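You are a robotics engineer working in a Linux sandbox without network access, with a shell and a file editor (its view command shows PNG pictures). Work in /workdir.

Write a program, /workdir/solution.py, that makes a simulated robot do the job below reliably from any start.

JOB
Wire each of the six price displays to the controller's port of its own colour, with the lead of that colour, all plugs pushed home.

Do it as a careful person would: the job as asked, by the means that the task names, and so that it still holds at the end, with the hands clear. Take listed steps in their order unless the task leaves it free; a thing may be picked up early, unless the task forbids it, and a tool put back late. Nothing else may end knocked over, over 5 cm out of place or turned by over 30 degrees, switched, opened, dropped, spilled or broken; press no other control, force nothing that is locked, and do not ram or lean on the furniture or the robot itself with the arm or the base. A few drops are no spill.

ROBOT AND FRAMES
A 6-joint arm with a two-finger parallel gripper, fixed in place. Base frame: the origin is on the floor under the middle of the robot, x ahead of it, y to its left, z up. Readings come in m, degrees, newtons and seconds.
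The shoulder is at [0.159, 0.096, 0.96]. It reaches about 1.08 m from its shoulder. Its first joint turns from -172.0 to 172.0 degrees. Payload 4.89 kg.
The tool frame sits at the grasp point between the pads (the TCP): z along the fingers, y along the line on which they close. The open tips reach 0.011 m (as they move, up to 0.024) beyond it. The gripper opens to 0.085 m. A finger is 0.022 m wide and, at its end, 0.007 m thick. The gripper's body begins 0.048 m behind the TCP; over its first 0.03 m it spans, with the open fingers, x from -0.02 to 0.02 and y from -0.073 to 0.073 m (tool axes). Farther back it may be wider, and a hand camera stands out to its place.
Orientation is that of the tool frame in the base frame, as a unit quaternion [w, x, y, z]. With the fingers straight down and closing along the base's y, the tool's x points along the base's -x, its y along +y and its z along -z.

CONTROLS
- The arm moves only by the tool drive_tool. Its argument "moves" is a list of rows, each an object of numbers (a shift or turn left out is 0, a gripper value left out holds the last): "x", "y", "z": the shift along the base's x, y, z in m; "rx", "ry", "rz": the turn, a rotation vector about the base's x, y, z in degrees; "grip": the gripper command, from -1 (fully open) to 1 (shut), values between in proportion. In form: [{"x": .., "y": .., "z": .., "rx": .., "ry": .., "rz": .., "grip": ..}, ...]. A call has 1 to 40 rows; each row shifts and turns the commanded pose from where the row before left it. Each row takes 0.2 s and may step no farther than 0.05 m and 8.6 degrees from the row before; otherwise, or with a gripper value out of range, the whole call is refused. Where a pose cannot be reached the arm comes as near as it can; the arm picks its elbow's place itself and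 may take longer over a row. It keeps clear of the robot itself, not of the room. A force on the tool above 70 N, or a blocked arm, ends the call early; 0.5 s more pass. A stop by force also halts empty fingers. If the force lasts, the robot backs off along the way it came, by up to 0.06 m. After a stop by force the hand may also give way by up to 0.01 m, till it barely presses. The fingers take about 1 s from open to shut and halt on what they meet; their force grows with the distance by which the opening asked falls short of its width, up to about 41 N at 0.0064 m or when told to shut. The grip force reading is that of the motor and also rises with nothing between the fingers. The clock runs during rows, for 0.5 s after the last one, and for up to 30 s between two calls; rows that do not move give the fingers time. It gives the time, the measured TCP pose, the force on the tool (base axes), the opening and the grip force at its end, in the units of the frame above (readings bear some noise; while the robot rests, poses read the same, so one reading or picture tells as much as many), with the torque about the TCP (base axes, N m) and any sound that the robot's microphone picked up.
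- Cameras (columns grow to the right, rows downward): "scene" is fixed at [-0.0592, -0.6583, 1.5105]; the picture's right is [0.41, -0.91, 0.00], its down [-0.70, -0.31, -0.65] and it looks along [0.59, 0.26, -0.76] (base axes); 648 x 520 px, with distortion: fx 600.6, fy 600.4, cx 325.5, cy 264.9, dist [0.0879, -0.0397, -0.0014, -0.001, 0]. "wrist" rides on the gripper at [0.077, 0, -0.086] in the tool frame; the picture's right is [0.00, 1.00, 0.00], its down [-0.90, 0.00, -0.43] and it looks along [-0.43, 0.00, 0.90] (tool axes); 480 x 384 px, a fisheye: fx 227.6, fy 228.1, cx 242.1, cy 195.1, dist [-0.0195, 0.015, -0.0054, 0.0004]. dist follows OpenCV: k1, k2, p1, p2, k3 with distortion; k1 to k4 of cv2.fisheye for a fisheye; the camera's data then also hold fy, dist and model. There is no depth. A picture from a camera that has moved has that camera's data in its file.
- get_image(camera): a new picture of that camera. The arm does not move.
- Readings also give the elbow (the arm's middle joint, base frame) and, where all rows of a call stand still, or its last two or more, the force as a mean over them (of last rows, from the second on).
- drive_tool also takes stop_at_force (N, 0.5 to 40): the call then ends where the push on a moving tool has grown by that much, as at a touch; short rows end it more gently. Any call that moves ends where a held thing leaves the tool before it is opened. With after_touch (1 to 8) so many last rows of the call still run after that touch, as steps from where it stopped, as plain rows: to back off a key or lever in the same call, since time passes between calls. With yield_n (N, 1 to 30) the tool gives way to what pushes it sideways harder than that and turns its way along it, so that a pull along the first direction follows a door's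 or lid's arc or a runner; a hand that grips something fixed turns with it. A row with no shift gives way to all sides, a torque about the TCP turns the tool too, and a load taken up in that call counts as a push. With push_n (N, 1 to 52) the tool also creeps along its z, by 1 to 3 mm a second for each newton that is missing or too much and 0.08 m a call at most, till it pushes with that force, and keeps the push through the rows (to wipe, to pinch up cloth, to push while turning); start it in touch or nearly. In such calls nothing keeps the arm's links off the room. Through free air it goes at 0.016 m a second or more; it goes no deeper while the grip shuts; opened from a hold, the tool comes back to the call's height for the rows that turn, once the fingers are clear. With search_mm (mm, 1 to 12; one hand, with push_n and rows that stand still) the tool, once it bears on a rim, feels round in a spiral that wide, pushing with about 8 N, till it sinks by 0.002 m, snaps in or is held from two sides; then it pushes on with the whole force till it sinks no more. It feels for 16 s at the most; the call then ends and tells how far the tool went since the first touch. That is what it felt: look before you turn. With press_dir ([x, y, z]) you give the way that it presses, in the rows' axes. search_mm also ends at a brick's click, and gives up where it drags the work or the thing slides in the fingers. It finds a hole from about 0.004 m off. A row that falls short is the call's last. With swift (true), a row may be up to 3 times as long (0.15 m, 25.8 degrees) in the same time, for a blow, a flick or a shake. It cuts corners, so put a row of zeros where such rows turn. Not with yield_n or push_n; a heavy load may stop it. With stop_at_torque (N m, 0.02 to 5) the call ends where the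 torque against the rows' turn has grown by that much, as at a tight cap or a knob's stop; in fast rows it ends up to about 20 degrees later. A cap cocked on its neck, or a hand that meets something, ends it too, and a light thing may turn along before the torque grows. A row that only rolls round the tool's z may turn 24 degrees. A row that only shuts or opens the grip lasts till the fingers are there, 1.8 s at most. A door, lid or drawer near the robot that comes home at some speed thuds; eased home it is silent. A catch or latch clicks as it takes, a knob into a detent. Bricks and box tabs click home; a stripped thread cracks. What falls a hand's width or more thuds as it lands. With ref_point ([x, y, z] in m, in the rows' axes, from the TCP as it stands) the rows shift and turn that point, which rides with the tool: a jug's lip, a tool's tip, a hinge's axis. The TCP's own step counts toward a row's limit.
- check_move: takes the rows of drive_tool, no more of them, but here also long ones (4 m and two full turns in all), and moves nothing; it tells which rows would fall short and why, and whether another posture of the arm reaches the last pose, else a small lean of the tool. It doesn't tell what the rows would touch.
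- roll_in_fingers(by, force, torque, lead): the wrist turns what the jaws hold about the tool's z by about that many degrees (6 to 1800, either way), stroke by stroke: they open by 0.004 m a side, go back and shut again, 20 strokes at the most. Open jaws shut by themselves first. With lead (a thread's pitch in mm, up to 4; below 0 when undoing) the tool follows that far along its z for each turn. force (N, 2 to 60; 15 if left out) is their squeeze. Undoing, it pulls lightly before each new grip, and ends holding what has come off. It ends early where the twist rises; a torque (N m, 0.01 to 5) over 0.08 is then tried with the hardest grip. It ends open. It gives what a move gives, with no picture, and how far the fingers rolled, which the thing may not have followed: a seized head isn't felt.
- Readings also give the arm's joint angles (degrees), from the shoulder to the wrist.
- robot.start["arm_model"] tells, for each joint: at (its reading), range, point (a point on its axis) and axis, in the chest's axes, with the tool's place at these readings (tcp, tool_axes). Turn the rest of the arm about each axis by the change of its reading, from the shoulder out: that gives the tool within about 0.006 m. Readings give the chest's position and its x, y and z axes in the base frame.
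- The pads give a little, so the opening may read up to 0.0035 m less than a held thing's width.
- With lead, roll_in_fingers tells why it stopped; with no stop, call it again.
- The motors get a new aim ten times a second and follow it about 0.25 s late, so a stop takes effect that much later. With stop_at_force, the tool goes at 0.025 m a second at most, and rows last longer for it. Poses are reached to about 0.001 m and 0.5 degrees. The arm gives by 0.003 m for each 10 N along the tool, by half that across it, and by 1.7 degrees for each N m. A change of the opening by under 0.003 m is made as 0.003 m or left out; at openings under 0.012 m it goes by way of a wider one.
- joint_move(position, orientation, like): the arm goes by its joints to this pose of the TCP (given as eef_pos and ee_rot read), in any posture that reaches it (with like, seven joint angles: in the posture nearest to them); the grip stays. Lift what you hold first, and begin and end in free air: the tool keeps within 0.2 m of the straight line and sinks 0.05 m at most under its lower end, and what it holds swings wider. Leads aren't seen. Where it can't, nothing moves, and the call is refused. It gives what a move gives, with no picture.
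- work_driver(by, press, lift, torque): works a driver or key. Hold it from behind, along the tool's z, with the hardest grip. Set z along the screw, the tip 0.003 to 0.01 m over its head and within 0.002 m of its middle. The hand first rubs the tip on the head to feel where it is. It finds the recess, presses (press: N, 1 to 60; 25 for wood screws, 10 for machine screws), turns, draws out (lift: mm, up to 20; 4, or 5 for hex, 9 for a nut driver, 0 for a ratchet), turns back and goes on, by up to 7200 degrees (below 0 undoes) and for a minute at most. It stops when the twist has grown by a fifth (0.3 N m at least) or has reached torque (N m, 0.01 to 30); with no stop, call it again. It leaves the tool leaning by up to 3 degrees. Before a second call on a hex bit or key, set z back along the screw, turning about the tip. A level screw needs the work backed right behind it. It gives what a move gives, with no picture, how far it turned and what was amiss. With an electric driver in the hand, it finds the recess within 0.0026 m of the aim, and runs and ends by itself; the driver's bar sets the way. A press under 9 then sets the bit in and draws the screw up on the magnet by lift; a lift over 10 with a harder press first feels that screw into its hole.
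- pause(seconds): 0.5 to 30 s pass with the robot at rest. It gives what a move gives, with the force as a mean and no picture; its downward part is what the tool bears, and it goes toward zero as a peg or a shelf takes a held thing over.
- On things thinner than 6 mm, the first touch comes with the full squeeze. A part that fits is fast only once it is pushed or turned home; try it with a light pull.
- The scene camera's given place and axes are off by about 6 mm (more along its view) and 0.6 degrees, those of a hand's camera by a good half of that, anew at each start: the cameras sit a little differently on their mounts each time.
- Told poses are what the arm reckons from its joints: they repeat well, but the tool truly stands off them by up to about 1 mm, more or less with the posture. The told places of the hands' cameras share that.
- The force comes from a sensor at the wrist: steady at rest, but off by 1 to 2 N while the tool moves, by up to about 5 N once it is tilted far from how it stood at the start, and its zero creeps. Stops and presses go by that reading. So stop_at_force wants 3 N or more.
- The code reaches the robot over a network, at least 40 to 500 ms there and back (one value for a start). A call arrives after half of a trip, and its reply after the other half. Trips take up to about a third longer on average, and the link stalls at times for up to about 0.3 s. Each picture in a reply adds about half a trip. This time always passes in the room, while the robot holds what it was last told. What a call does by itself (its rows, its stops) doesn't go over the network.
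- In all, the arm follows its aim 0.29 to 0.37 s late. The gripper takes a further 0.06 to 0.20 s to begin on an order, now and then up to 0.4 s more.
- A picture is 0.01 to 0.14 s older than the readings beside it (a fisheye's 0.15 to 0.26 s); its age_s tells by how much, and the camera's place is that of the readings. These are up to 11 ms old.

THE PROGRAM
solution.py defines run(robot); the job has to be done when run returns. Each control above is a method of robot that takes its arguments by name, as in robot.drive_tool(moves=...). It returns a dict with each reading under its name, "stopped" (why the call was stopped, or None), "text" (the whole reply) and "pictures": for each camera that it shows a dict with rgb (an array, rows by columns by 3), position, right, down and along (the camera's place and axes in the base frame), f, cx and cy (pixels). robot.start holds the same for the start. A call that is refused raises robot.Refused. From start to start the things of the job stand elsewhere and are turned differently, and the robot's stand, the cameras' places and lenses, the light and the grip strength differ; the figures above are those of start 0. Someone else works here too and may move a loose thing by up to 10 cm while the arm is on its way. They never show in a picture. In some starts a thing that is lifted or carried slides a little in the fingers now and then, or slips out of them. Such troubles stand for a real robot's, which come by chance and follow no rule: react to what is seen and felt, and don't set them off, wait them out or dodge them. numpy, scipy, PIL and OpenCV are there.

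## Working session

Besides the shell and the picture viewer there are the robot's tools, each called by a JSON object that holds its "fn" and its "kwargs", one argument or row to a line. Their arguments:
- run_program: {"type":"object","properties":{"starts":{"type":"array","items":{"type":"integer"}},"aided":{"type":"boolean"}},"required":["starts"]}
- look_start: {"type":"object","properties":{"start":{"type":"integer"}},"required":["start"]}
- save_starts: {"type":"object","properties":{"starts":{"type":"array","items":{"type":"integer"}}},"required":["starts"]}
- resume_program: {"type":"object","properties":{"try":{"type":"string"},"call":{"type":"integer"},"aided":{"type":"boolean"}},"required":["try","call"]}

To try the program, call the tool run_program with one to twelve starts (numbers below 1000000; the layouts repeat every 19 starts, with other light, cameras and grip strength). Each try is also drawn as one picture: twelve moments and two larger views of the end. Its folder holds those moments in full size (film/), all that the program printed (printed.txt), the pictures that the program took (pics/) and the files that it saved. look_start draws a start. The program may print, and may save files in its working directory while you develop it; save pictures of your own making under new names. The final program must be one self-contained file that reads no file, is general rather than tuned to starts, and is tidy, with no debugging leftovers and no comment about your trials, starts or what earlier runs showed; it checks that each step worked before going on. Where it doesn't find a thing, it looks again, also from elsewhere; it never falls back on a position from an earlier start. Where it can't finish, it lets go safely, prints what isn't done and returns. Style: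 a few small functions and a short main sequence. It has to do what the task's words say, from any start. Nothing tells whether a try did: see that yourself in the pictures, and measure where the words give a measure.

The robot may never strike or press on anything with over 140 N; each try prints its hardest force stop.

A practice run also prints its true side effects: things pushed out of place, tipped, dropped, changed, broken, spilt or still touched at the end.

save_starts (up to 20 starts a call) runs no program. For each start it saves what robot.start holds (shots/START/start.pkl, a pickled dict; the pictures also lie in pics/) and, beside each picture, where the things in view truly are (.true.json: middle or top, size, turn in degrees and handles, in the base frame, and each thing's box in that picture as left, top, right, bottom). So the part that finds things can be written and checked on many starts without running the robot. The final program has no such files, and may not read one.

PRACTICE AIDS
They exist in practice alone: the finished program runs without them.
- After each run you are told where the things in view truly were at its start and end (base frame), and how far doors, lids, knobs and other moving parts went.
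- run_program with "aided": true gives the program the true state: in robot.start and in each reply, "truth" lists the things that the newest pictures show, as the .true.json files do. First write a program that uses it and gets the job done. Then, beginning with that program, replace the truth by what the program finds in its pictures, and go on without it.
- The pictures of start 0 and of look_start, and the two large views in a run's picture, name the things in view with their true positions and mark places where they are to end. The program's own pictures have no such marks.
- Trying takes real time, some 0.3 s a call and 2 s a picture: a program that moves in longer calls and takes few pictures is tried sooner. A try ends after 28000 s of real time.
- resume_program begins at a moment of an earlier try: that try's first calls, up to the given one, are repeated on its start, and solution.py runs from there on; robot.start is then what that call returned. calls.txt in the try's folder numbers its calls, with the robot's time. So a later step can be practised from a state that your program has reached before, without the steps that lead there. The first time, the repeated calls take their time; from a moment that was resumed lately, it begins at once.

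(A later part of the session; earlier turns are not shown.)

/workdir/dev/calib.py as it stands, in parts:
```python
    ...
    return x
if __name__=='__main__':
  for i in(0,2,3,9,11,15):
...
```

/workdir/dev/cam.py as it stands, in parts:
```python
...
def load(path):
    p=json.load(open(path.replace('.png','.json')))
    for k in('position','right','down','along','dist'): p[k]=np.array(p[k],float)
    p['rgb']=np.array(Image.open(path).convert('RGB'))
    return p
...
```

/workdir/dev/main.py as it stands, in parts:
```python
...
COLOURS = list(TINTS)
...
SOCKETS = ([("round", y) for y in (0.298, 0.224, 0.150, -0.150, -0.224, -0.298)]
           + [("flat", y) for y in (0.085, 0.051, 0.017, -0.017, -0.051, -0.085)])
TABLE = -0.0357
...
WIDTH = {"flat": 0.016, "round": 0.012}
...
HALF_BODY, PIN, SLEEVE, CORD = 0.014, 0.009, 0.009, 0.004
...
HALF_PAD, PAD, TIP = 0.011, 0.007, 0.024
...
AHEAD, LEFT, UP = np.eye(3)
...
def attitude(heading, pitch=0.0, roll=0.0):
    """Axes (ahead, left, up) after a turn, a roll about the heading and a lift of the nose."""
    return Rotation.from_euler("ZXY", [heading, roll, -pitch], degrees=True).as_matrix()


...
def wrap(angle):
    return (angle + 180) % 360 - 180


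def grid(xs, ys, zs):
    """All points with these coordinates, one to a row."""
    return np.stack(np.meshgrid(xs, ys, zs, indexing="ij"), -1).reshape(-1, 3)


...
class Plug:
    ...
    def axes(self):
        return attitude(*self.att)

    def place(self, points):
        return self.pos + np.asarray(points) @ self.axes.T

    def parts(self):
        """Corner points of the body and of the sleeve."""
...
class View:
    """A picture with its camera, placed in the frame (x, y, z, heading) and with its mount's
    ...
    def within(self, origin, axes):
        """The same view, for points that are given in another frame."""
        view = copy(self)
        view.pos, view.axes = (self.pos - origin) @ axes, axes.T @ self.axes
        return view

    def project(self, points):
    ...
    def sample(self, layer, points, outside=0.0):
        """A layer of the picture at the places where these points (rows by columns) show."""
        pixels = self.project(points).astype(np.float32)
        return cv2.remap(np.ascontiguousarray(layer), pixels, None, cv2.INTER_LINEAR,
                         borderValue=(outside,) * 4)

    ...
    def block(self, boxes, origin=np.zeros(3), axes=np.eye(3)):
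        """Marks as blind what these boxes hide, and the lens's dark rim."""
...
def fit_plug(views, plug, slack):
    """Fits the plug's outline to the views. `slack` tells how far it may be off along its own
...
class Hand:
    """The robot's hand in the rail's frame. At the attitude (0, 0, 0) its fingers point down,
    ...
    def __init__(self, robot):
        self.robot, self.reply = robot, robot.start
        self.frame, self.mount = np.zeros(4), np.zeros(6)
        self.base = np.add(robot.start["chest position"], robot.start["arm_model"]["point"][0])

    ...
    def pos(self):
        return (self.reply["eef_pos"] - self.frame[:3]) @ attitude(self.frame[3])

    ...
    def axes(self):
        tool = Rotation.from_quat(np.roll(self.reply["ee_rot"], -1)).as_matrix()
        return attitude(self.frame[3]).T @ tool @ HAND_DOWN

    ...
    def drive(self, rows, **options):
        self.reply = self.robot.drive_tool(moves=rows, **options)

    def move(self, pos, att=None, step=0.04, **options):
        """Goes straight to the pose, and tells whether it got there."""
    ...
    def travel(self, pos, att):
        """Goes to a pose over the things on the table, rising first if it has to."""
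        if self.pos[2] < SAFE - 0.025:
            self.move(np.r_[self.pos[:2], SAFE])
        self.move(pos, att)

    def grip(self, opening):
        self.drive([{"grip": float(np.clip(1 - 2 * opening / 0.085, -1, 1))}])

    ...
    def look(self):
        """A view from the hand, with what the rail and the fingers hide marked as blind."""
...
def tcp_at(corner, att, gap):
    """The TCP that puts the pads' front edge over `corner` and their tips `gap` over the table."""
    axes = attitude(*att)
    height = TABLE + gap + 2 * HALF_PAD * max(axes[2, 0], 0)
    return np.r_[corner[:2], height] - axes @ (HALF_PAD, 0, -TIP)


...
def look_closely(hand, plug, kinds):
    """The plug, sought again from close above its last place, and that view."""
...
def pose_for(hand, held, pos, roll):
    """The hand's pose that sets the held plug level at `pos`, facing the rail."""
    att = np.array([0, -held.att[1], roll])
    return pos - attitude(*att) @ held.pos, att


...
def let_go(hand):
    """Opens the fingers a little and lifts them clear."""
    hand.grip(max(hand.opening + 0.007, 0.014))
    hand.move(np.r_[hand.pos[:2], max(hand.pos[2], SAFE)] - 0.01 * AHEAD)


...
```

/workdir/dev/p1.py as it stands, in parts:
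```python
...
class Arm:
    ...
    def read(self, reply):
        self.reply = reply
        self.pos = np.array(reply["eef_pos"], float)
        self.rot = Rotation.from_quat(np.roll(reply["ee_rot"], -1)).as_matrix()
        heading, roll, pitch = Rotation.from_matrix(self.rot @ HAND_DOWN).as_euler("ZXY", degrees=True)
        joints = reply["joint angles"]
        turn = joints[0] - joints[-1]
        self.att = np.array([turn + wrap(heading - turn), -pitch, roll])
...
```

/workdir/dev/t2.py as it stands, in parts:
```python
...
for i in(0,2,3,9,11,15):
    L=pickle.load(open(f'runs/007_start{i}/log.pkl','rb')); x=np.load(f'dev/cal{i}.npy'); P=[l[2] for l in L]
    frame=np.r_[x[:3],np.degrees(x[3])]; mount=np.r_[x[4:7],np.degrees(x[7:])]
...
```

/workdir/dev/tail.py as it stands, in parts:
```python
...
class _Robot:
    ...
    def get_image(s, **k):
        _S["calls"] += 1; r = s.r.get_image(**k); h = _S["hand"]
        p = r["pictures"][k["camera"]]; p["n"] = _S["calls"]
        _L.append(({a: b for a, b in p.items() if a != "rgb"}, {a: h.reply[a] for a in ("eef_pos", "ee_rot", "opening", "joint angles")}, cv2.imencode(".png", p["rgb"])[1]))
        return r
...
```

```bash
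cd /workdir; grep -v -e survey -e find_plugs runs/008_start0/log.txt | cut -c1-170 | head -120
```

```text
21|31 fit_rail -> ([0.5, -0.6, 0.8, -90.1] [-3.5, 1.9, 1.0, 233.4, 58.5, 279.3])
29|53 choose -> <of [-51.5, 231.1, -29.7] [8.9, 0.0, 0.0] m0.04>
32|61 crowding V32 <of [-51.1, 231.1, -29.7] [7.7, 0.0, 0.0] m0.05> -> (0 0)
32|61 plan_grip -> ([-56.8, 230.4, -9.2] [7.7, 12.0, 0.0])
34|64 fit_plug -> <of [-51.8, 230.9, -28.1] [7.7, 0.9, 0.0] m0.05>
34|64 plan_grip -> ([-57.5, 230.2, -9.2] [7.7, 12.0, 0.0])
37|69    drive  [-57.6, 230.4, -9.0] (7.9 12 0.2) F (0.9 -0.6 0.5) open 15.8  
37|69 pick_up -> <of [1.8, -0.0, -19.9] [0.0, -11.0, 0.0] m0.05>
40|83 fit_plug -> <of [1.5, -0.6, -20.4] [0.0, -9.2, 0.0] m0.01>
43|92    drive push [-16.6, 18.6, 24.7] (-0.2 0.4 -0.4) F (-1.6 0.2 0.1) open 15.8 snap stopped in row 3: it sank and bears again, or is held from two sides; the commande
45|95 connect -> True
53|115 choose -> <or [-55.2, 183.9, -29.7] [27.3, 0.0, 0.0] m0.05>
56|124 crowding V56 <or [-54.0, 184.4, -29.7] [27.1, 0.0, 0.0] m0.03> -> (0 0)
56|124 plan_grip -> ([-59.1, 181.8, -9.2] [27.1, 12.0, 0.0])
58|127 fit_plug -> <or [-54.3, 184.3, -28.8] [27.3, 0.3, 0.0] m0.04>
58|127 plan_grip -> ([-59.4, 181.6, -9.2] [27.3, 12.0, 0.0])
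61|133    drive  [-59.7, 181.5, -9.0] (27 11.8 -0.2) F (0.7 -0.1 0.5) open 11.6  
61|133 pick_up -> <or [1.9, 0.0, -20.6] [0.0, -11.5, 0.0] m0.04>
64|140 fit_plug -> <or [2.9, -1.1, -21.0] [0.0, -8.3, 0.0] m0.03>
67|151    drive push [-18.0, 225.3, 23.7] (0.1 4.1 0.4) F (-2.4 0.8 0.8) open 11.6 snap stopped in row 3: it sank and bears again, or is held from two sides; the commande
69|154 connect -> True
77|172 choose -> <bf [-51.9, 134.9, -29.7] [12.6, 0.0, 0.0] m0.04>
80|180 crowding V80 <bf [-52.3, 135.2, -29.7] [12.3, 0.0, 0.0] m0.03> -> (0 0)
80|180 plan_grip -> ([-57.9, 134.0, -9.2] [12.3, 12.0, 0.0])
82|183 fit_plug -> <bf [-52.3, 135.1, -29.1] [12.5, -4.1, 0.0] m0.03>
82|183 plan_grip -> ([-58.0, 133.9, -9.2] [12.5, 12.0, 0.0])
85|188    drive  [-57.9, 133.9, -9.3] (12.4 11.5 0.2) F (1.6 -0.9 1.1) open 15.8  
85|188 pick_up -> <bf [1.6, -0.0, -20.6] [0.0, -15.5, 0.0] m0.03>
88|202 fit_plug -> <bf [2.6, -0.5, -20.6] [0.0, -12.4, 0.0] m0.01>
91|211    drive push [-18.6, -83.2, 22.5] (-0 7.8 -0.3) F (-0.4 -0.9 0) open 15.8 snap stopped in row 3: it sank and bears again, or is held from two sides; the commanded
93|214 connect -> True
101|230 choose -> <rf [-61.3, 114.0, -29.7] [10.2, 0.0, 0.0] m0.04>
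104|236 crowding V104 <rf [-61.9, 114.4, -29.7] [11.3, 0.0, 0.0] m0.03> -> (0 0)
104|236 plan_grip -> ([-67.5, 113.3, -9.2] [11.3, 12.0, 0.0])
106|239 fit_plug -> <rf [-61.9, 114.3, -28.3] [11.0, -6.9, 0.0] m0.04>
106|239 plan_grip -> ([-67.6, 113.2, -9.2] [11.0, 12.0, 0.0])
109|245    drive  [-66.9, 112.8, -9.2] (10.9 11.9 0.2) F (0.2 -0.9 0.6) open 15.8  
109|245 pick_up -> <rf [1.2, 0.0, -19.9] [0.0, -18.8, 0.0] m0.04>
112|253 fit_plug -> <rf [5.1, -0.3, -20.5] [0.0, -13.4, 0.0] m0.12>
115|264    drive push [-21.4, 52.8, 27.0] (-0.5 3.9 0) F (-0.7 1.7 0.2) open 15.8  stopped in row 3: it sank and bears again, or is held from two sides; the commanded pos
118|270 fit_plug -> <rf [5.2, -0.4, -21.0] [0.0, -14.7, 0.0] m0.01>
121|288    drive push [-22.5, 52.6, 26.7] (-0.5 5.4 -0.7) F (-2.9 -1.1 1.2) open 15.8  stopped in row 3: it sank and bears again, or is held from two sides; the commanded
124|294 fit_plug -> <rf [6.0, -0.6, -21.3] [0.0, -13.6, 0.0] m0.01>
127|308    drive push [-24.5, 51.7, 24.3] (0.6 10.5 0.4) F (-2.4 -0.8 0.8) open 15.8  stopped in row 3: it sank and bears again, or is held from two sides; the commanded 
132|318 connect -> False
140|336 choose -> <br [-20.3, 65.3, -29.7] [42.6, 0.0, 0.0] m0.05>
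143|344 crowding V143 <br [-19.8, 65.5, -29.7] [43.0, 0.0, 0.0] m0.04> -> (0 69.3)
143|344 plan_grip -> None
143|344 pick_up TROUBLE it can't be gripped where it lies
145|348 connect -> False
153|366 choose -> <gf [-150.6, -251.3, -29.7] [32.6, 0.0, 0.0] m0.03>
156|372 crowding V156 <gf [-150.4, -250.9, -29.7] [32.0, 0.0, 0.0] m0.02> -> (0 0)
156|372 plan_grip -> ([-155.3, -254.0, -9.2] [32.0, 12.0, 0.0])
158|376 fit_plug -> <gf [-150.2, -250.9, -30.3] [32.2, -1.5, 0.0] m0.03>
158|376 plan_grip -> ([-155.1, -254.0, -9.2] [32.2, 12.0, 0.0])
161|382    drive  [-155.0, -254.3, -8.9] (31.8 12.2 -0) F (0.1 -1.1 0.5) open 15.8  
161|382 pick_up -> <gf [1.1, 0.0, -22.2] [0.0, -13.7, 0.0] m0.03>
164|394 fit_plug -> <gf [3.3, -0.5, -22.5] [0.0, -8.8, 0.0] m0.02>
167|410    drive push [-19.4, -49.4, 26.9] (-0.7 -0.6 -0.2) F (-0.9 -1 0.5) open 15.8  stopped in row 3: it sank and bears again, or is held from two sides; the commanded
170|416 fit_plug -> <gf [3.7, -1.0, -22.5] [0.0, -9.3, 0.0] m0.01>
173|427    drive push [-17.7, -49.6, 24.3] (-0 4.7 -0.2) F (-1.3 -0.7 0.9) open 15.8 snap stopped in row 3: it sank and bears again, or is held from two sides; the comman
175|430 connect -> True
183|449 choose -> <gr [-116.9, -280.2, -29.7] [302.5, 0.0, 0.0] m0.04>
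186|458 crowding V186 <gr [-116.7, -280.4, -29.7] [302.5, 0.0, 0.0] m0.03> -> (0 0)
186|458 plan_grip -> ([-119.8, -275.5, -9.2] [-57.5, 12.0, 0.0])
188|462 fit_plug -> <gr [-116.5, -280.5, -30.6] [302.8, -0.3, 0.0] m0.03>
188|462 plan_grip -> ([-119.6, -275.7, -9.2] [-57.2, 12.0, 0.0])
191|468    drive  [-118.9, -275.3, -9.2] (-57.2 12 0.1) F (0.5 -1.1 3.1) open 11.6  
191|468 pick_up -> <gr [1.1, -0.0, -22.2] [0.0, -12.3, 0.0] m0.03>
194|478 fit_plug -> <gr [2.5, -0.9, -23.2] [0.0, -9.7, 0.0] m0.03>
197|489    drive push [-17.9, -148.5, 25.8] (-0.1 0.3 -0.2) F (-1.2 0.2 0.1) open 11.6  stopped in row 3: it sank and bears again, or is held from two sides; the commande
200|495 fit_plug -> <gr [3.0, -1.1, -23.7] [0.0, -9.5, 0.0] m0.04>
203|504    drive push [-15.6, -148.1, 23.4] (0.3 4.5 -0.9) F (-0.9 -0.4 -1) open 11.6 snap stopped in row 3: it sank and bears again, or is held from two sides; the comma
205|506 connect -> True
213|523 choose -> <yf [-86.4, -24.3, -29.7] [306.7, 0.0, 0.0] m0.13>
216|530 crowding V216 <yf [-86.4, -24.6, -29.7] [304.9, 0.0, 0.0] m0.12> -> (33.1 46.8)
216|530 plan_grip -> None
216|530 pick_up TROUBLE it can't be gripped where it lies
218|534 connect -> False
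226|551 choose -> <br [-19.8, 65.3, -29.7] [42.5, 0.0, 0.0] m0.05>
229|557 crowding V229 <br [-19.9, 65.7, -29.7] [43.1, 0.0, 0.0] m0.03> -> (0 68.5)
229|557 plan_grip -> None
229|557 pick_up TROUBLE it can't be gripped where it lies
231|561 connect -> False
239|578 choose -> <pf [-58.3, -71.8, -29.7] [339.7, 0.0, 0.0] m0.04>
242|585 crowding V242 <pf [-58.8, -71.5, -29.7] [338.6, 0.0, 0.0] m0.03> -> (97.3 52.5)
242|585 plan_grip -> ([-66.7, -68.4, -5.0] [-21.4, 20.0, 0.0])
242|585 pick_up TROUBLE it can't be gripped where it lies
244|589 connect -> False
252|606 choose -> <rf [-69.4, 48.7, -29.7] [2.3, 0.0, 0.0] m0.08>
255|612 crowding V255 <rf [-70.5, 50.1, -29.7] [-2.0, 0.0, 0.0] m0.08> -> (0 22.8)
255|612 plan_grip -> ([-75.5, 50.2, -5.8] [-2.0, 10.0, 0.0])
257|615 fit_plug -> <rf [-70.6, 49.8, -28.0] [-2.0, -6.2, 0.0] m0.10>
257|615 plan_grip -> ([-75.7, 50.0, -5.8] [-2.0, 10.0, 0.0])
260|622    drive  [-75.7, 50.4, -5.7] (-2 10 -0.1) F (0.8 -0.8 0.5) open 15.8  
260|622 pick_up -> <rf [1.2, -0.0, -22.9] [0.0, -16.2, 0.0] m0.10>
263|628 fit_plug -> <rf [7.7, 0.2, -23.1] [0.0, -8.0, 0.0] m0.15>
266|652    drive push [-21.9, 52.6, 29.2] (-0 7.5 -0.2) F (-8 -0 3) open 15.8  
269|658 fit_plug -> <rf [8.7, 0.2, -23.0] [0.0, -7.8, 0.0] m0.02>
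272|679    drive push [-23.5, 51.3, 10.0] (0.2 7 0.6) F (-7.6 -3.7 1.6) open 15.8  
275|685 fit_plug -> <rf [8.4, 0.1, -23.1] [0.0, -11.5, 0.0] m0.02>
278|707    drive push [-23.4, 53.4, 28.6] (-0.3 10 -1.4) F (-7.3 -2.1 -11.7) open 15.8  
283|718 connect -> False
291|735 choose -> <yf [-86.3, -24.3, -29.7] [306.2, 0.0, 0.0] m0.13>
294|741 crowding V294 <yf [-86.5, -24.7, -29.7] [304.0, 0.0, 0.0] m0.11> -> (29.4 51.6)
294|741 plan_grip -> None
294|741 pick_up TROUBLE it can't be gripped where it lies
296|745 connect -> False
304|762 choose -> <pr [-73.9, -113.2, -29.7] [338.9, 0.0, 0.0] m0.03>
307|769 crowding V307 <pr [-74.2, -112.7, -29.7] [338.8, 0.0, 0.0] m0.02> -> (0 0)
307|769 plan_grip -> ([-83.6, -109.1, -8.6] [-21.2, 25.0, 0.0])
309|772 fit_plug -> <pr [-74.1, -112.8, -30.1] [338.9, -1.7, 0.0] m0.02>
309|772 plan_grip -> ([-83.5, -109.1, -8.6] [-21.1, 25.0, 0.0])
312|778    drive  [-83.7, -108.9, -8.5] (-21 24.9 -0) F (0.5 -1.8 0.4) open 11.6  
312|778 pick_up -> <pr [0.3, -0.0, -24.0] [0.0, -26.6, 0.0] m0.02>
315|790 fit_plug -> <pr [2.8, -0.8, -25.4] [0.0, -20.9, 0.0] m0.37>
319|799 connect -> False
326|812 end
```

View /workdir/runs/008_start0/film.png

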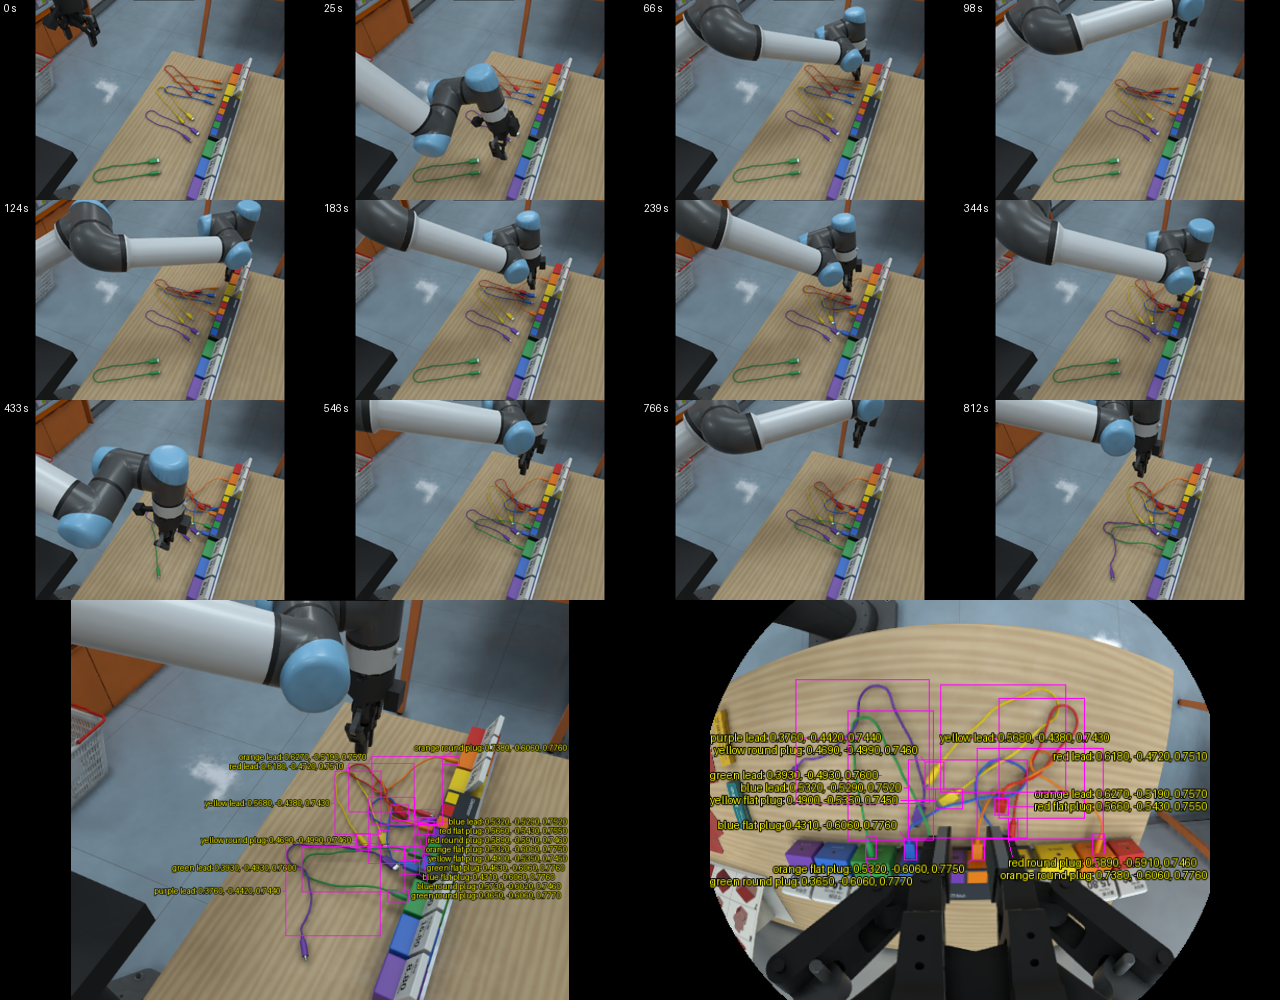

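```bash
cd /workdir; cat > dev/lg.py <<'E'
import sys,pickle,re,glob; sys.path.insert(0,'dev')
from main import *
from PIL import Image
np.set_printoptions(precision=3,suppress=True,linewidth=200)
class Fake:
    def __init__(s,base): s.start={"chest position":base,"arm_model":{"point":[np.zeros(3)]}}
class Log:
    def __init__(s,d):
        s.dir=d if d.startswith('runs') else glob.glob(f'runs/*{d.split("_")[0]}_start{d.split("_")[1]}')[0]
        s.frame,s.mount,s.base,L=pickle.load(open(s.dir+'/log.pkl','rb'))[:4]
        s.L={p['n']:(p,r,e) for p,r,e in L}; s.lines=open(s.dir+'/log.txt').read().split('\n')
    def pic(s,n):
        p,r,e=s.L[n]; return dict(p,rgb=cv2.imdecode(e,1))
    def hand(s,n):
        h=Hand(Fake(s.base)); h.frame,h.mount,h.reply=s.frame,s.mount,s.L[n][1]; h.photo=lambda:s.pic(n); return h
    def view(s,n): return s.hand(n).look()
    def mosaic(s,ns,res=.002,x=(-.33,.05),y=(-.42,.42)):
        xs,ys=np.arange(x[1],x[0],-res),np.arange(y[1],y[0],-res); G=grid(xs,ys,[TABLE+.004]).reshape(len(xs),len(ys),3)
        best=np.full(G.shape[:2],9.); out=np.zeros(G.shape,np.uint8)
        for n in ns:
            v=View(s.pic(n),s.frame,s.mount); uv=v.project(G); d=np.linalg.norm((G-v.pos)[...,:2],axis=-1)+5*((uv[...,1]<1)|(uv[...,1]>290)|(np.linalg.norm(uv-v.centre,axis=-1)>235))
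            m=(d<best)&(d<5); out[m]=v.sample(v.picture['rgb'],G)[m]; best=np.minimum(best,d)
        return out
def tile(ims,cols,out):
    H,W=max(i.shape[0] for i in ims),max(i.shape[1] for i in ims); o=np.zeros((H*-(-len(ims)//cols),W*cols,3),np.uint8)
    for k,i in enumerate(ims): o[k//cols*H:k//cols*H+i.shape[0],k%cols*W:k%cols*W+i.shape[1]]=i
    Image.fromarray(o).save(out)
def label(im,t):
    im=np.ascontiguousarray(im); cv2.putText(im,t,(3,im.shape[0]-5),0,.45,(0,0,0),3); cv2.putText(im,t,(3,im.shape[0]-5),0,.45,(255,255,255),1); return im
def outline(im,v,pl,k=1,col=(255,255,255)):
    for part in pl.parts(): cv2.polylines(im,[cv2.convexHull(((v.project(part)+.5)*k*8-4).astype(np.int32))],True,col,1,cv2.LINE_AA,3)
def parse(t):
    m=re.search(r'<(\w)(\w) \[(.*?)\] \[(.*?)\] m(.*?)>',t); c=[c for c in COLOURS if c[0]==m[1]][0]
    return Plug(c,'flat' if m[2]=='f' else 'round',np.array(eval(m[3]))/1000,np.array(eval(m[4])),float(m[5]))
if __name__=='__main__':
    ims=[]
    for d in sys.argv[2:]:
        g=Log(d); N=sorted(g.L); k=0
        for i,l in enumerate(g.lines):
            if ' survey ->' in l:
                n=int(l.split('|')[0]); k+=1
                if k<=int(sys.argv[1]): ims.append(label(g.mosaic([m for m in N if m<=n][-4:],.0018,(-.3,.03),(-.39,.39)),f'{d} {n} '+(re.search(r'<(\w\w)',g.lines[i+1]) or ['',''])[1]))
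    tile(ims,3,'v/a.png')
E
python3 dev/lg.py 9 008_0 008_2
```

```text
(no output)
```

View /workdir/v/a.png

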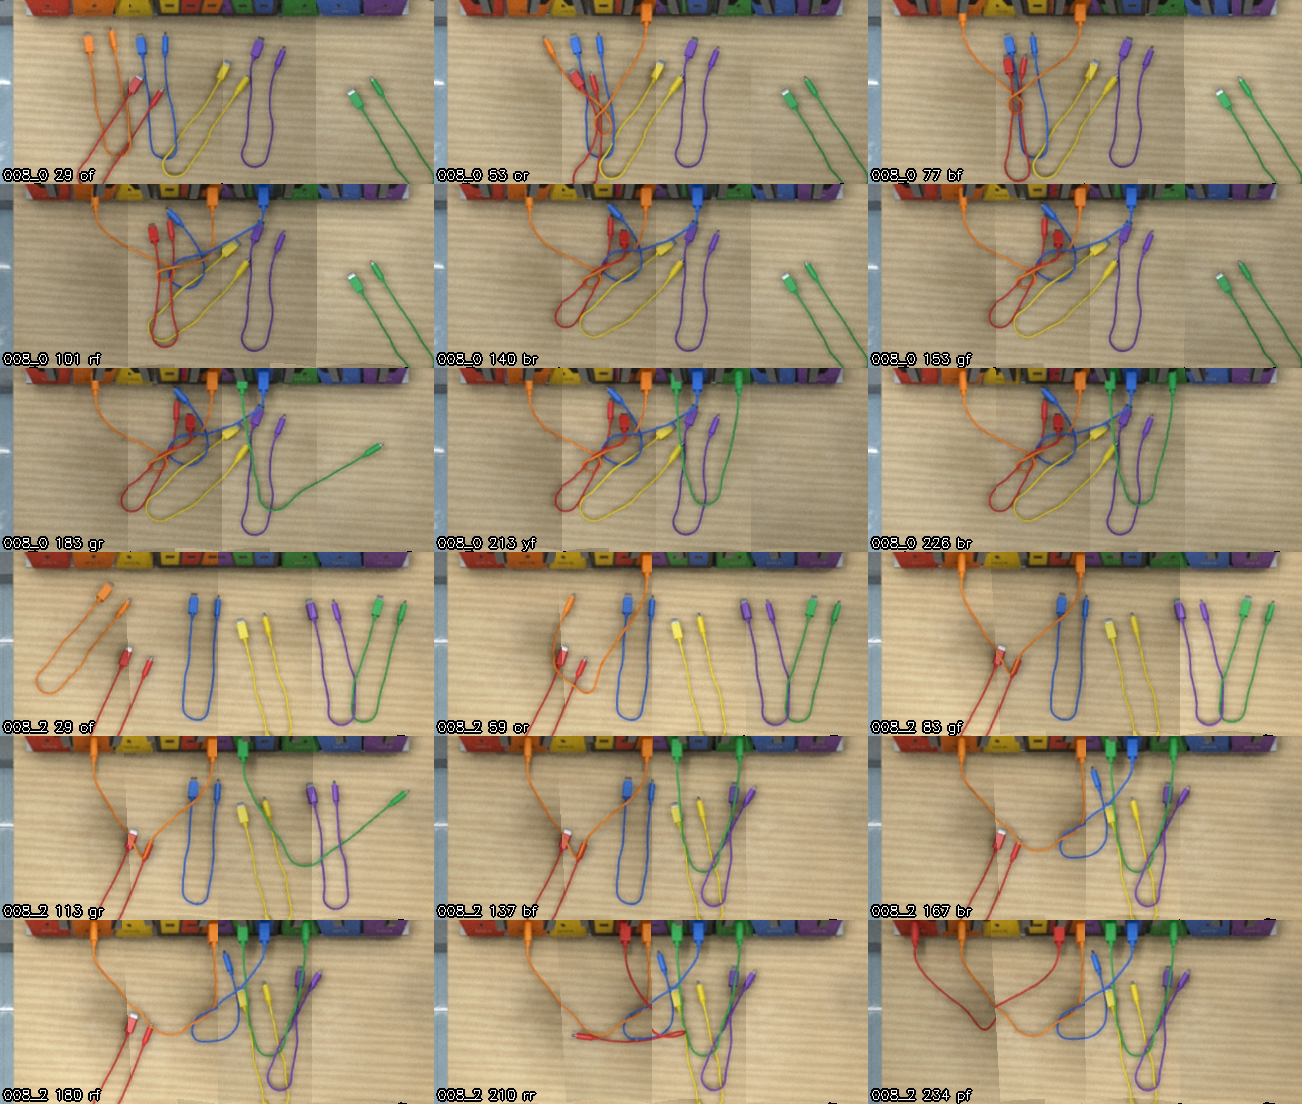

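```bash
cd /workdir; cat > dev/exp.py <<'E'
# usage: exp.py RUN body.py  -> solution.py that resumes with the logged calibration
import sys; sys.path.insert(0,'dev')
from lg import *
g=Log(sys.argv[1])
s=open('dev/main.py').read()+f'''

def setup(robot):
    robot.start["arm_model"]={{"point":[np.array({g.base.tolist()})-robot.start["chest position"]]}}
    hand=Hand(robot); hand.frame=np.array({g.frame.tolist()}); hand.mount=np.array({g.mount.tolist()})
    C=dict((c[0],c) for c in COLOURS)
    seats={{(C[c],k):Plug(C[c],k,np.array([-HALF_BODY,y,0]),np.zeros(3)) for c,(k,y) in zip("roygbpyropgb",SOCKETS)}}
    return hand,seats
'''+open(sys.argv[2]).read()+open('dev/tail.py').read()
open('solution.py','w').write(s)
E
cat > dev/e1.py <<'E'
def run(robot):
    hand,seats=setup(robot)
    seat=seats['orange','flat']
    held=Plug('orange','flat',np.array([1.5,-1.4,-20.4])/1000,np.array([0,-10.,0]))
    fwd=attitude(hand.frame[3])[:,0]
    def show(t):
        p=hand.pos+hand.axes@held.pos-seat.pos
        print(t,np.round(p*1000,1),np.round(hand.att,1),np.round(np.array(hand.reply['force'])@attitude(hand.frame[3]),1),hand.reply.get('heard'),hand.reply['t'])
    def out():
        hand.move(*pose_for(hand,held,seat.pos+(-.002,0,0),0)) if 'snap' in str(hand.reply.get('heard')) else None
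        hand.move(hand.pos-.02*AHEAD,step=.004)
    for mode,off in(('ref',(0,0)),('ref',(.003,0)),('ref',(0,.0035)),('nosearch',(0,0)),('plain',(0,0)),('plain',(.001,0)),('plain',(-.001,0)),('plain',(0,.0015)),('plain',(0,-.0015)),('plain',(.002,0)),('plain',(-.002,0)),('plain',(0,.003)),('plain',(0,-.003))):
        hand.move(*pose_for(hand,held,seat.pos+(-.013,*off),0)); hand.move(*pose_for(hand,held,seat.pos+(-.013,*off),0))
        if mode=='ref':
            ref=attitude(hand.frame[3])@hand.axes@held.place((.02,0,0))
            try: hand.drive([{}]*3,push_n=22,search_mm=5,press_dir=fwd.tolist(),ref_point=ref.tolist())
            except robot.Refused as e: print('refused',e); continue
            if off==(0,0): print(hand.reply['text'][:700])
        elif mode=='nosearch': hand.drive([{}]*10,push_n=22,press_dir=fwd.tolist())
        else: hand.move(hand.pos+.017*AHEAD,step=.002,stop_at_force=22)
        show(f'{mode} {off}')
        out()
    v=hand.look(); print(fit_plug([v.within(hand.pos,hand.axes)],held,(0.004,0.002,0.002,0,5,0)))
E
python3 dev/exp.py 008_0 dev/e1.py; python3 - <<'E'
import sys; sys.path.insert(0,'/workdir/dev')
import os; os.chdir('/workdir')
from lg import *
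g=Log('008_0'); ims=[]
for l in g.lines:
    if 'fit_plug' in l:
        n=int(l.split('|')[0]); pl=parse(l)
        if abs(pl.pos[0])<.012 and len(ims)<12:
            h=g.hand(n); v=g.view(n).within(h.pos,h.axes)
            im=cv2.resize(v.picture['rgb'],None,fx=3,fy=3,interpolation=cv2.INTER_CUBIC); outline(im,v,pl,3)
            ims.append(label(im[530:870,620:840],str(n)))
tile(ims,6,'v/a.png')
E
```

```text
(no output)
```

{"fn": "resume_program", "kwargs": {
  "try": "008_start0",
  "call": 42
}}

```text
start 0: the program ran to its end; ended at 211 s after 55 calls; force stops 0; side effects: pd orange lead flat is still touched; picture: runs/009_start0/film.png
truly, at the start (base frame, m): red lead middle [0.707, -0.385, 0.744]; red flat plug middle [0.663, -0.496, 0.746], turned 148.0 degrees; red round plug middle [0.624, -0.474, 0.746], turned 148.0 degrees; orange lead middle [0.705, -0.457, 0.743]; orange flat plug middle [0.746, -0.57, 0.745], turned -172.0 degrees; orange round plug middle [0.703, -0.579, 0.746], turned -169.0 degrees; yellow lead middle [0.551, -0.41, 0.743]; yellow flat plug middle [0.504, -0.52, 0.745], turned 153.0 degrees; yellow round plug middle [0.469, -0.499, 0.746], turned 145.0 degrees; green lead middle [0.182, -0.381, 0.742]; green flat plug middle [0.264, -0.47, 0.745], turned -148.0 degrees; green round plug middle [0.227, -0.493, 0.746], turned -148.0 degrees; blue lead middle [0.618, -0.45, 0.743]; blue flat plug middle [0.651, -0.567, 0.745], turned -173.0 degrees; blue round plug middle [0.609, -0.57, 0.746], turned 179.0 degrees; purple lead middle [0.44, -0.437, 0.742]
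truly, at the end (base frame, m): red lead middle [0.624, -0.39, 0.746]; red flat plug middle [0.632, -0.511, 0.749], turned -176.0 degrees; red round plug middle [0.616, -0.507, 0.746], turned -172.0 degrees; orange lead middle [0.607, -0.478, 0.749]; orange flat plug middle [0.533, -0.578, 0.769], turned 180.0 degrees; orange round plug middle [0.702, -0.57, 0.746], turned -142.0 degrees; yellow lead middle [0.549, -0.409, 0.743]; yellow flat plug middle [0.504, -0.521, 0.745], turned 153.0 degrees; yellow round plug middle [0.469, -0.499, 0.746], turned 145.0 degrees; green lead middle [0.182, -0.381, 0.742]; green flat plug middle [0.264, -0.47, 0.745], turned -148.0 degrees; green round plug middle [0.227, -0.493, 0.746], turned -148.0 degrees; blue lead middle [0.612, -0.451, 0.743]; blue flat plug middle [0.65, -0.568, 0.745], turned -166.0 degrees; blue round plug middle [0.608, -0.569, 0.746], turned -173.0 degrees; purple lead middle [0.44, -0.437, 0.742]
t: 103.9
eef_pos: [0.5312, -0.5956, 0.7964]
ee_rot: [0.055, 0.699, 0.711, -0.051]
force: [-0.4, 0.9, -0.1]
mean force: [-0.08, 8.33, -0.31]
ft_torque: [0.1, -0.1, 0.02]
opening: 0.0158
finger_force: 40.6
joint angles: [-60.6, 45.8, 0.0, 80.9, 134.4, 93.8, 28.1]
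elbow: [0.216, -0.262, 1.2571]
joints allow a turn about the tool's z of: [140.0, -200.0]
the tool went since the first touch: [-0.0004, -0.0036, 0.0012]
chest position: [0.0001, -0.0, 0.96]
chest axes: [[1.0, -0.0002, 0.0], [0.0002, 1.0, 0.0], [0.0, 0.0, 1.0]]
stopped in row 3: it sank and bears again, or is held from two sides; the commanded pose is now the measured one
ref (0, 0) [-5.2 -0.3  1.5] [1.1 8.6 0.3] [-0.9 -0.4 -0.1] None 103.9
ref (0.003, 0) [-4.9 -0.   1.3] [0.4 8.7 0.1] [-1.   0.3 -0.3] None 119.3
ref (0, 0.0035) [-1.  -0.2  2.1] [0.4 8.5 0.1] [-0.8  0.3  0.2] snap 129.7
nosearch (0, 0) [-5.   0.3  1.1] [ 0.4  8.7 -0.3] [-21.5  -3.1   4.7] None 138.8
plain (0, 0) [-5.7  0.1  0.3] [-0.   9.4 -0.2] [ 2.5 -0.2 -1.7] None 146.2
plain (0.001, 0) [-7.2  0.5  0.2] [-0.1  9.4 -0.5] [-3.6 -1.2 -0.5] None 153.7
plain (-0.001, 0) [-7.1 -0.4  0.1] [0.5 9.4 0.3] [-1.6  1.7 -0.9] None 161.5
plain (0, 0.0015) [-4.9  0.4  0.9] [-0.4  8.8 -0.1] [ 0.5  0.5 -0.4] None 169.3
plain (0, -0.0015) [-9.8  0.3 -1.7] [ 0.1  9.3 -0.1] [-1.1 -0.6  0.2] None 176.8
plain (0.002, 0) [-9.7  2.3  0.9] [ 0.2  9.3 -0.1] [-1.2 -0.8  0.2] None 184.0
plain (-0.002, 0) [-9.6 -1.9  0.2] [0.  9.3 0. ] [-1.6 -0.3 -1.1] None 191.6
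plain (0, 0.003) [-0.5  0.3  1.6] [0.  8.6 0. ] [ 4.1  0.4 -1. ] snap 199.5
plain (0, -0.003) [-9.5  0.2 -3.5] [0.  9.7 0.1] [-1.  -0.4 -0.4] None 208.3
Plug(colour='orange', kind='flat', pos=array([-4.17620224e-05, -9.93794526e-04, -2.03434686e-02]), att=array([ 0.        , -7.47323792,  0.        ]), misfit=np.float64(0.012457578617451635))
```

View /workdir/v/a.png

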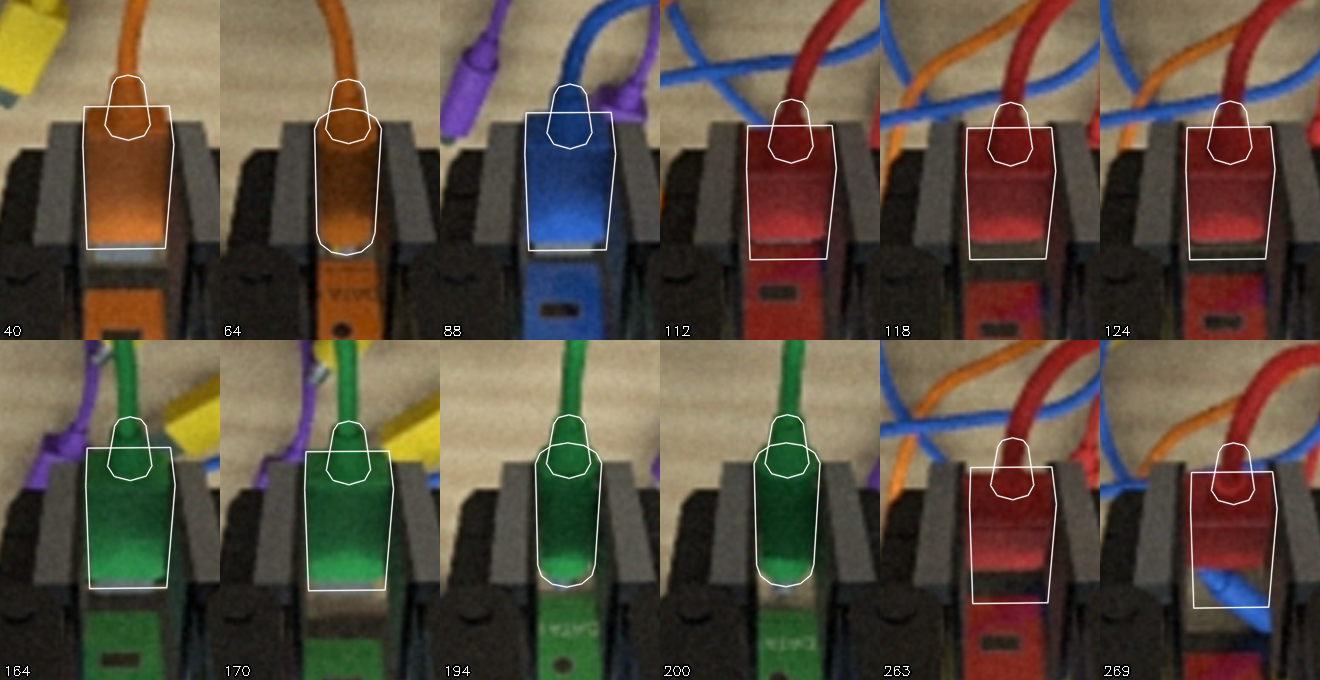

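```bash
cd /workdir; python3 -c "
import json
t=json.load(open('shots/0/pics/000_scene.true.json')); print(t.keys()); print(t['things'][:3])"; ls runs/009_start0 runs/009_start0/pics | head -20; grep -n 'push' runs/008_start2/log.txt | cut -c1-130
```

```text
dict_keys(['time_s', 'things'])
[{'name': 'red lead', 'centre': [0.707, -0.385, 0.744], 'corners': [[0.739, -0.305, 0.744], [0.635, -0.456, 0.746], [0.674, -0.479, 0.747], [0.766, -0.324, 0.742]], 'top_z': 0.747, 'box': [335, 170, 412, 234]}, {'name': 'red flat plug', 'centre': [0.663, -0.496, 0.746], 'size': [0.016, 0.011, 0.045], 'yaw': 148.0, 'tilt': 88, 'foot_top_z': [0.74, 0.753], 'box': [410, 221, 430, 241]}, {'name': 'red round plug', 'centre': [0.624, -0.474, 0.746], 'size': [0.012, 0.012, 0.046], 'yaw': 148.0, 'tilt': 89, 'foot_top_z': [0.739, 0.752], 'box': [391, 233, 408, 251]}]
runs/009_start0:
calls.txt
film
film.png
log.pkl
log.txt
pics
printed.txt
solution.py

runs/009_start0/pics:
122_wrist.json
122_wrist.png
12:43|92    drive push [-18.9, 17.1, 27.6] (-0.2 -1.8 -0) F (-1.6 2.1 -2.2) open 15.9  stopped in row 3: it sank and bears again, 
14:49|107    drive push [-18.0, 16.8, 24.1] (0.6 7.1 -0.1) F (-2.2 0.5 0.6) open 15.9 snap stopped in row 3: it sank and bears aga
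26:73|162    drive push [-15.4, 223.9, 22.5] (0 2.5 -0.2) F (-1.7 0.6 0) open 11.5 snap stopped in row 3: it sank and bears again,
38:97|224    drive push [-18.4, -51.2, 26.4] (0 -0.8 0.1) F (-1.9 2 -1.2) open 15.9  stopped in row 3: it sank and bears again, or
40:103|239    drive push [-17.2, -50.6, 22.7] (-0.2 8.4 -0.8) F (-3.5 1.2 0.2) open 15.9 snap stopped in row 3: it sank and bears 
52:127|296    drive push [-12.8, -149.7, 23.1] (-0.2 -1.4 -0.9) F (-2.3 0.4 -0.1) open 11.5 snap stopped in row 3: it sank and bea
64:151|352    drive push [-16.2, -85.2, 29.3] (0.4 -1.3 -0.6) F (-1.1 2.2 -0.4) open 15.9  stopped in row 3: it sank and bears aga
66:157|366    drive push [-14.9, -85.0, 28.1] (-0.2 2.2 -0.6) F (-2.2 0.2 0.4) open 15.9 snap stopped in row 3: it sank and bears 
85:194|448    drive push [-19.8, 51.0, 27.2] (-0.7 -2 0.4) F (-1.9 0.5 -0.8) open 15.9  stopped in row 3: it sank and bears again,
87:200|462    drive push [-18.8, 51.2, 22.4] (-0.2 8.5 -0.7) F (-4.1 0.3 0) open 15.9 snap stopped in row 3: it sank and bears aga
99:224|518    drive push [-10.1, 288.0, 28.8] (0 -1.9 19.2) F (-1.8 -0.4 -0.6) open 0 snap stopped in row 3: it sank and bears aga
140:313|694    drive push [-13.6, 150.1, 21.6] (0.4 0.2 -0.5) F (-3 0.2 0.2) open 11.5 snap stopped in row 3: it sank and bears ag
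```

```bash
cd /workdir; cat > dev/e2.py <<'E'
def run(robot):
    hand,seats=setup(robot)
    fwd=attitude(hand.frame[3])[:,0]
    def truth(name,t,held=None):
        r=robot.get_image(camera='wrist'); T=[x for x in r['truth'] if x['name']==' '.join(name)+' plug']
        v=View(r['pictures']['wrist'],hand.frame,hand.mount); half=hand.opening/2
        v.block(np.array([[(-0.011, half, -TIP), (0.011, half + 0.008, 0.02)],[(-0.011, -half - 0.008, -TIP), (0.011, -half, 0.02)],[(-0.02, -0.075, 0.02), (0.02, 0.075, 0.08)]]), hand.pos, hand.axes)
        s=t+f" hand {np.round(hand.att,1)} F{np.round(np.array(hand.reply['force'])@attitude(hand.frame[3]))} {hand.reply.get('heard') or ''}"
        if T:
            T=T[0]; p=(T['centre']-hand.frame[:3])@attitude(hand.frame[3])
            s+=f" true {np.round((p-hand.pos)@hand.axes*1000,1)} tilt {T['tilt']} ft {T['foot_top_z']} z{T['centre'][2]}"
        if held is not None:
            held=fit_plug([v.within(hand.pos,hand.axes)],held,(0.004,0.002,0.001,0,8,0)); s+=f' fit {np.round(held.pos*1000,1)} {held.att[1]:.1f}'
        print(s); return held
    for name,pos,pitch in((('orange','flat'),(-.052,.231,0),12),(('green','flat'),(-.15,-.251,0),5),(('green','round'),(-.117,-.28,0),5)):
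        seat=seats[name]
        hand.grip(WIDTH[name[1]]+.007)
        plug,view=look_closely(hand,Plug(*name,np.array(pos),np.zeros(3)),['flat','round'])
        att=np.array([wrap(plug.att[0]),pitch,0]); pos=tcp_at(plug.place((HALF_BODY-.004,0,0)),att,.0007)
        hand.travel(pos+.03*UP,att); hand.move(pos,att,step=.005,stop_at_force=4)
        held=replace(plug,pos=(plug.pos-hand.pos)@hand.axes,att=np.array([0,-hand.att[1],0])); print(name,np.round(held.pos*1000,1))
        truth(name,'open',held); hand.grip(0); truth(name,'shut',held)
        hand.move(np.r_[hand.pos[:2],.05]); truth(name,'lift',held)
        hand.move(*pose_for(hand,held,seat.pos+(-.11,0,.025),0)); held=truth(name,'gate',held)
        hand.move(*pose_for(hand,held,seat.pos+(-.018,0,.02),0)); hand.move(*pose_for(hand,held,seat.pos+(-.013,0,0),0)); truth(name,'standoff')
        hand.move(hand.pos+.017*AHEAD,step=.002,stop_at_force=22); truth(name,f'pushed {np.round((hand.pos+hand.axes@held.pos-seat.pos)*1000,1)}')
        let_go(hand); truth(name,'free')
E
python3 dev/exp.py 008_0 dev/e2.py
```

```text
(no output)
```

{"fn": "resume_program", "kwargs": {
  "try": "008_start0",
  "call": 29,
  "aided": true
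}}

```text
start 0: the program ran to its end; ended at 137 s after 60 calls; force stops 0; side effects: none; picture: runs/010_start0/film.png
truly, at the start (base frame, m): red lead middle [0.707, -0.385, 0.744]; red flat plug middle [0.663, -0.496, 0.746], turned 148.0 degrees; red round plug middle [0.624, -0.474, 0.746], turned 148.0 degrees; orange lead middle [0.705, -0.457, 0.743]; orange flat plug middle [0.746, -0.57, 0.745], turned -172.0 degrees; orange round plug middle [0.703, -0.579, 0.746], turned -169.0 degrees; yellow lead middle [0.551, -0.41, 0.743]; yellow flat plug middle [0.504, -0.52, 0.745], turned 153.0 degrees; yellow round plug middle [0.469, -0.499, 0.746], turned 145.0 degrees; green lead middle [0.182, -0.381, 0.742]; green flat plug middle [0.264, -0.47, 0.745], turned -148.0 degrees; green round plug middle [0.227, -0.493, 0.746], turned -148.0 degrees; blue lead middle [0.618, -0.45, 0.743]; blue flat plug middle [0.651, -0.567, 0.745], turned -173.0 degrees; blue round plug middle [0.609, -0.57, 0.746], turned 179.0 degrees; purple lead middle [0.44, -0.437, 0.742]
truly, at the end (base frame, m): red lead middle [0.603, -0.386, 0.745]; red flat plug middle [0.646, -0.504, 0.747], turned -155.0 degrees; red round plug middle [0.623, -0.497, 0.746], turned -157.0 degrees; orange lead middle [0.61, -0.479, 0.745]; orange flat plug middle [0.538, -0.595, 0.745], turned 157.0 degrees; orange round plug middle [0.699, -0.563, 0.746], turned -152.0 degrees; yellow lead middle [0.55, -0.409, 0.743]; yellow flat plug middle [0.504, -0.521, 0.745], turned 153.0 degrees; yellow round plug middle [0.469, -0.499, 0.746], turned 145.0 degrees; green lead middle [0.405, -0.481, 0.751]; green flat plug middle [0.459, -0.59, 0.746], turned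 -178.0 degrees; green round plug middle [0.365, -0.606, 0.775], turned -180.0 degrees; blue lead middle [0.61, -0.451, 0.743]; blue flat plug middle [0.65, -0.568, 0.745], turned -166.0 degrees; blue round plug middle [0.608, -0.569, 0.746], turned -172.0 degrees; purple lead middle [0.444, -0.438, 0.742]
it [  0.2   0.1 -19.2] -10.4
shut hand [ 7.7 11.9 -0.3] F[ 1. -0.  0.]  true [  3.    0.5 -20.9] tilt 90 ft [0.74, 0.751] z0.746 fit [  1.5  -0.7 -20.9] -6.3
lift hand [ 7.7 11.9 -0.3] F[ 1. -1. -1.]  true [  2.5   0.4 -22.8] tilt 98 ft [0.794, 0.812] z0.803 fit [  0.3  -1.1 -20.8] -7.1
gate hand [ 0.2 11.5 -0. ] F[ 1. -0. -0.]  true [  2.1   0.8 -22.3] tilt 98 ft [0.79, 0.807] z0.799 fit [  0.8  -0.7 -21.1] -8.4
standoff hand [ 0.1  8.4 -0.3] F[ 1. -1.  0.]  true [  2.5   0.6 -23. ] tilt 95 ft [0.766, 0.781] z0.773
pushed [-7.1  0.8  0.7] hand [ 0.1  8.  -0.3] F[-2. -0.  2.]  true [  2.3   0.2 -22.9] tilt 94 ft [0.767, 0.782] z0.774
free hand [ 0.1  8.4 -0.1] F[ 1. -1.  0.]  true [  -4.7    6.4 -100.1] tilt 90 ft [0.74, 0.751] z0.745
('green', 'flat') [  2.1   0.5 -20.6]
open hand [32.5  5.  -0.1] F[-0. -1.  1.]  true [  4.2   1.  -21. ] tilt 90 ft [0.74, 0.751] z0.745 fit [  2.8   0.2 -20.3] -5.4
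shut hand [32.5  5.  -0.1] F[-0. -1.  0.]  true [  3.7   0.1 -20.1] tilt 90 ft [0.74, 0.751] z0.746 fit [  3.2  -0.9 -20.5] -2.7
lift hand [32.5  5.  -0.1] F[0. 0. 0.]  true [  3.7  -0.1 -20.4] tilt 90 ft [0.799, 0.811] z0.805 fit [  3.8  -0.9 -20.6] -4.0
gate hand [0.2 4.9 0.4] F[ 1. -0. -0.]  true [  4.1   0.4 -20.5] tilt 90 ft [0.794, 0.806] z0.8 fit [  4.5  -1.4 -20.6] 0.7
standoff hand [-0.1 -0.6 -0.1] F[-0. -0.  0.]  true [  3.7  -0.1 -20.2] tilt 85 ft [0.767, 0.783] z0.775
pushed [-7.2 -0.2  0.1] hand [ 0.1 -1.5 -0.1] F[-1.  0.  0.]  true [  4.4   0.5 -20.7] tilt 84 ft [0.767, 0.783] z0.775
free hand [-0.1 -0.7 -0.1] F[0. 0. 0.]  true [ 12.5  -3.9 -96.9] tilt 79 ft [0.738, 0.757] z0.748
('green', 'round') [  1.2  -0.1 -19.8]
open hand [-57.5   5.   -0.1] F[0. 0. 1.]  true [  0.7   1.3 -19. ] tilt 90 ft [0.74, 0.752] z0.746 fit [  1.3   0.1 -20. ] -5.0
shut hand [-57.5   5.   -0.1] F[0. 0. 0.]  true [  0.9  -0.2 -19.2] tilt 90 ft [0.74, 0.752] z0.746 fit [  0.8  -0.5 -19.7] -4.5
lift hand [-57.5   5.   -0.1] F[ 1. -0. -0.]  true [  1.2   0.  -19. ] tilt 90 ft [0.799, 0.812] z0.806 fit [  1.3  -0.8 -20. ] -7.5
gate hand [-0.2  4.9  0. ] F[ 1. -0.  0.]  true [  0.9   0.4 -19.6] tilt 90 ft [0.794, 0.806] z0.8 fit [  1.2  -1.4 -20.1] -8.3
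standoff hand [ 0.2  8.4 -0. ] F[ 1.  0. -0.]  true [  1.2   0.9 -19.4] tilt 94 ft [0.768, 0.783] z0.776
pushed [ 1.1 -0.1 -0.6] hand [ 0.2  7.7 -0.1] F[-7. -2. -1.] snap true [  1.    0.4 -19.4] tilt 93 ft [0.768, 0.782] z0.775
free hand [0.2 8.2 0.2] F[ 1. -0.  0.]  true [  0.8   0.4 -71.4] tilt 93 ft [0.768, 0.782] z0.775
```

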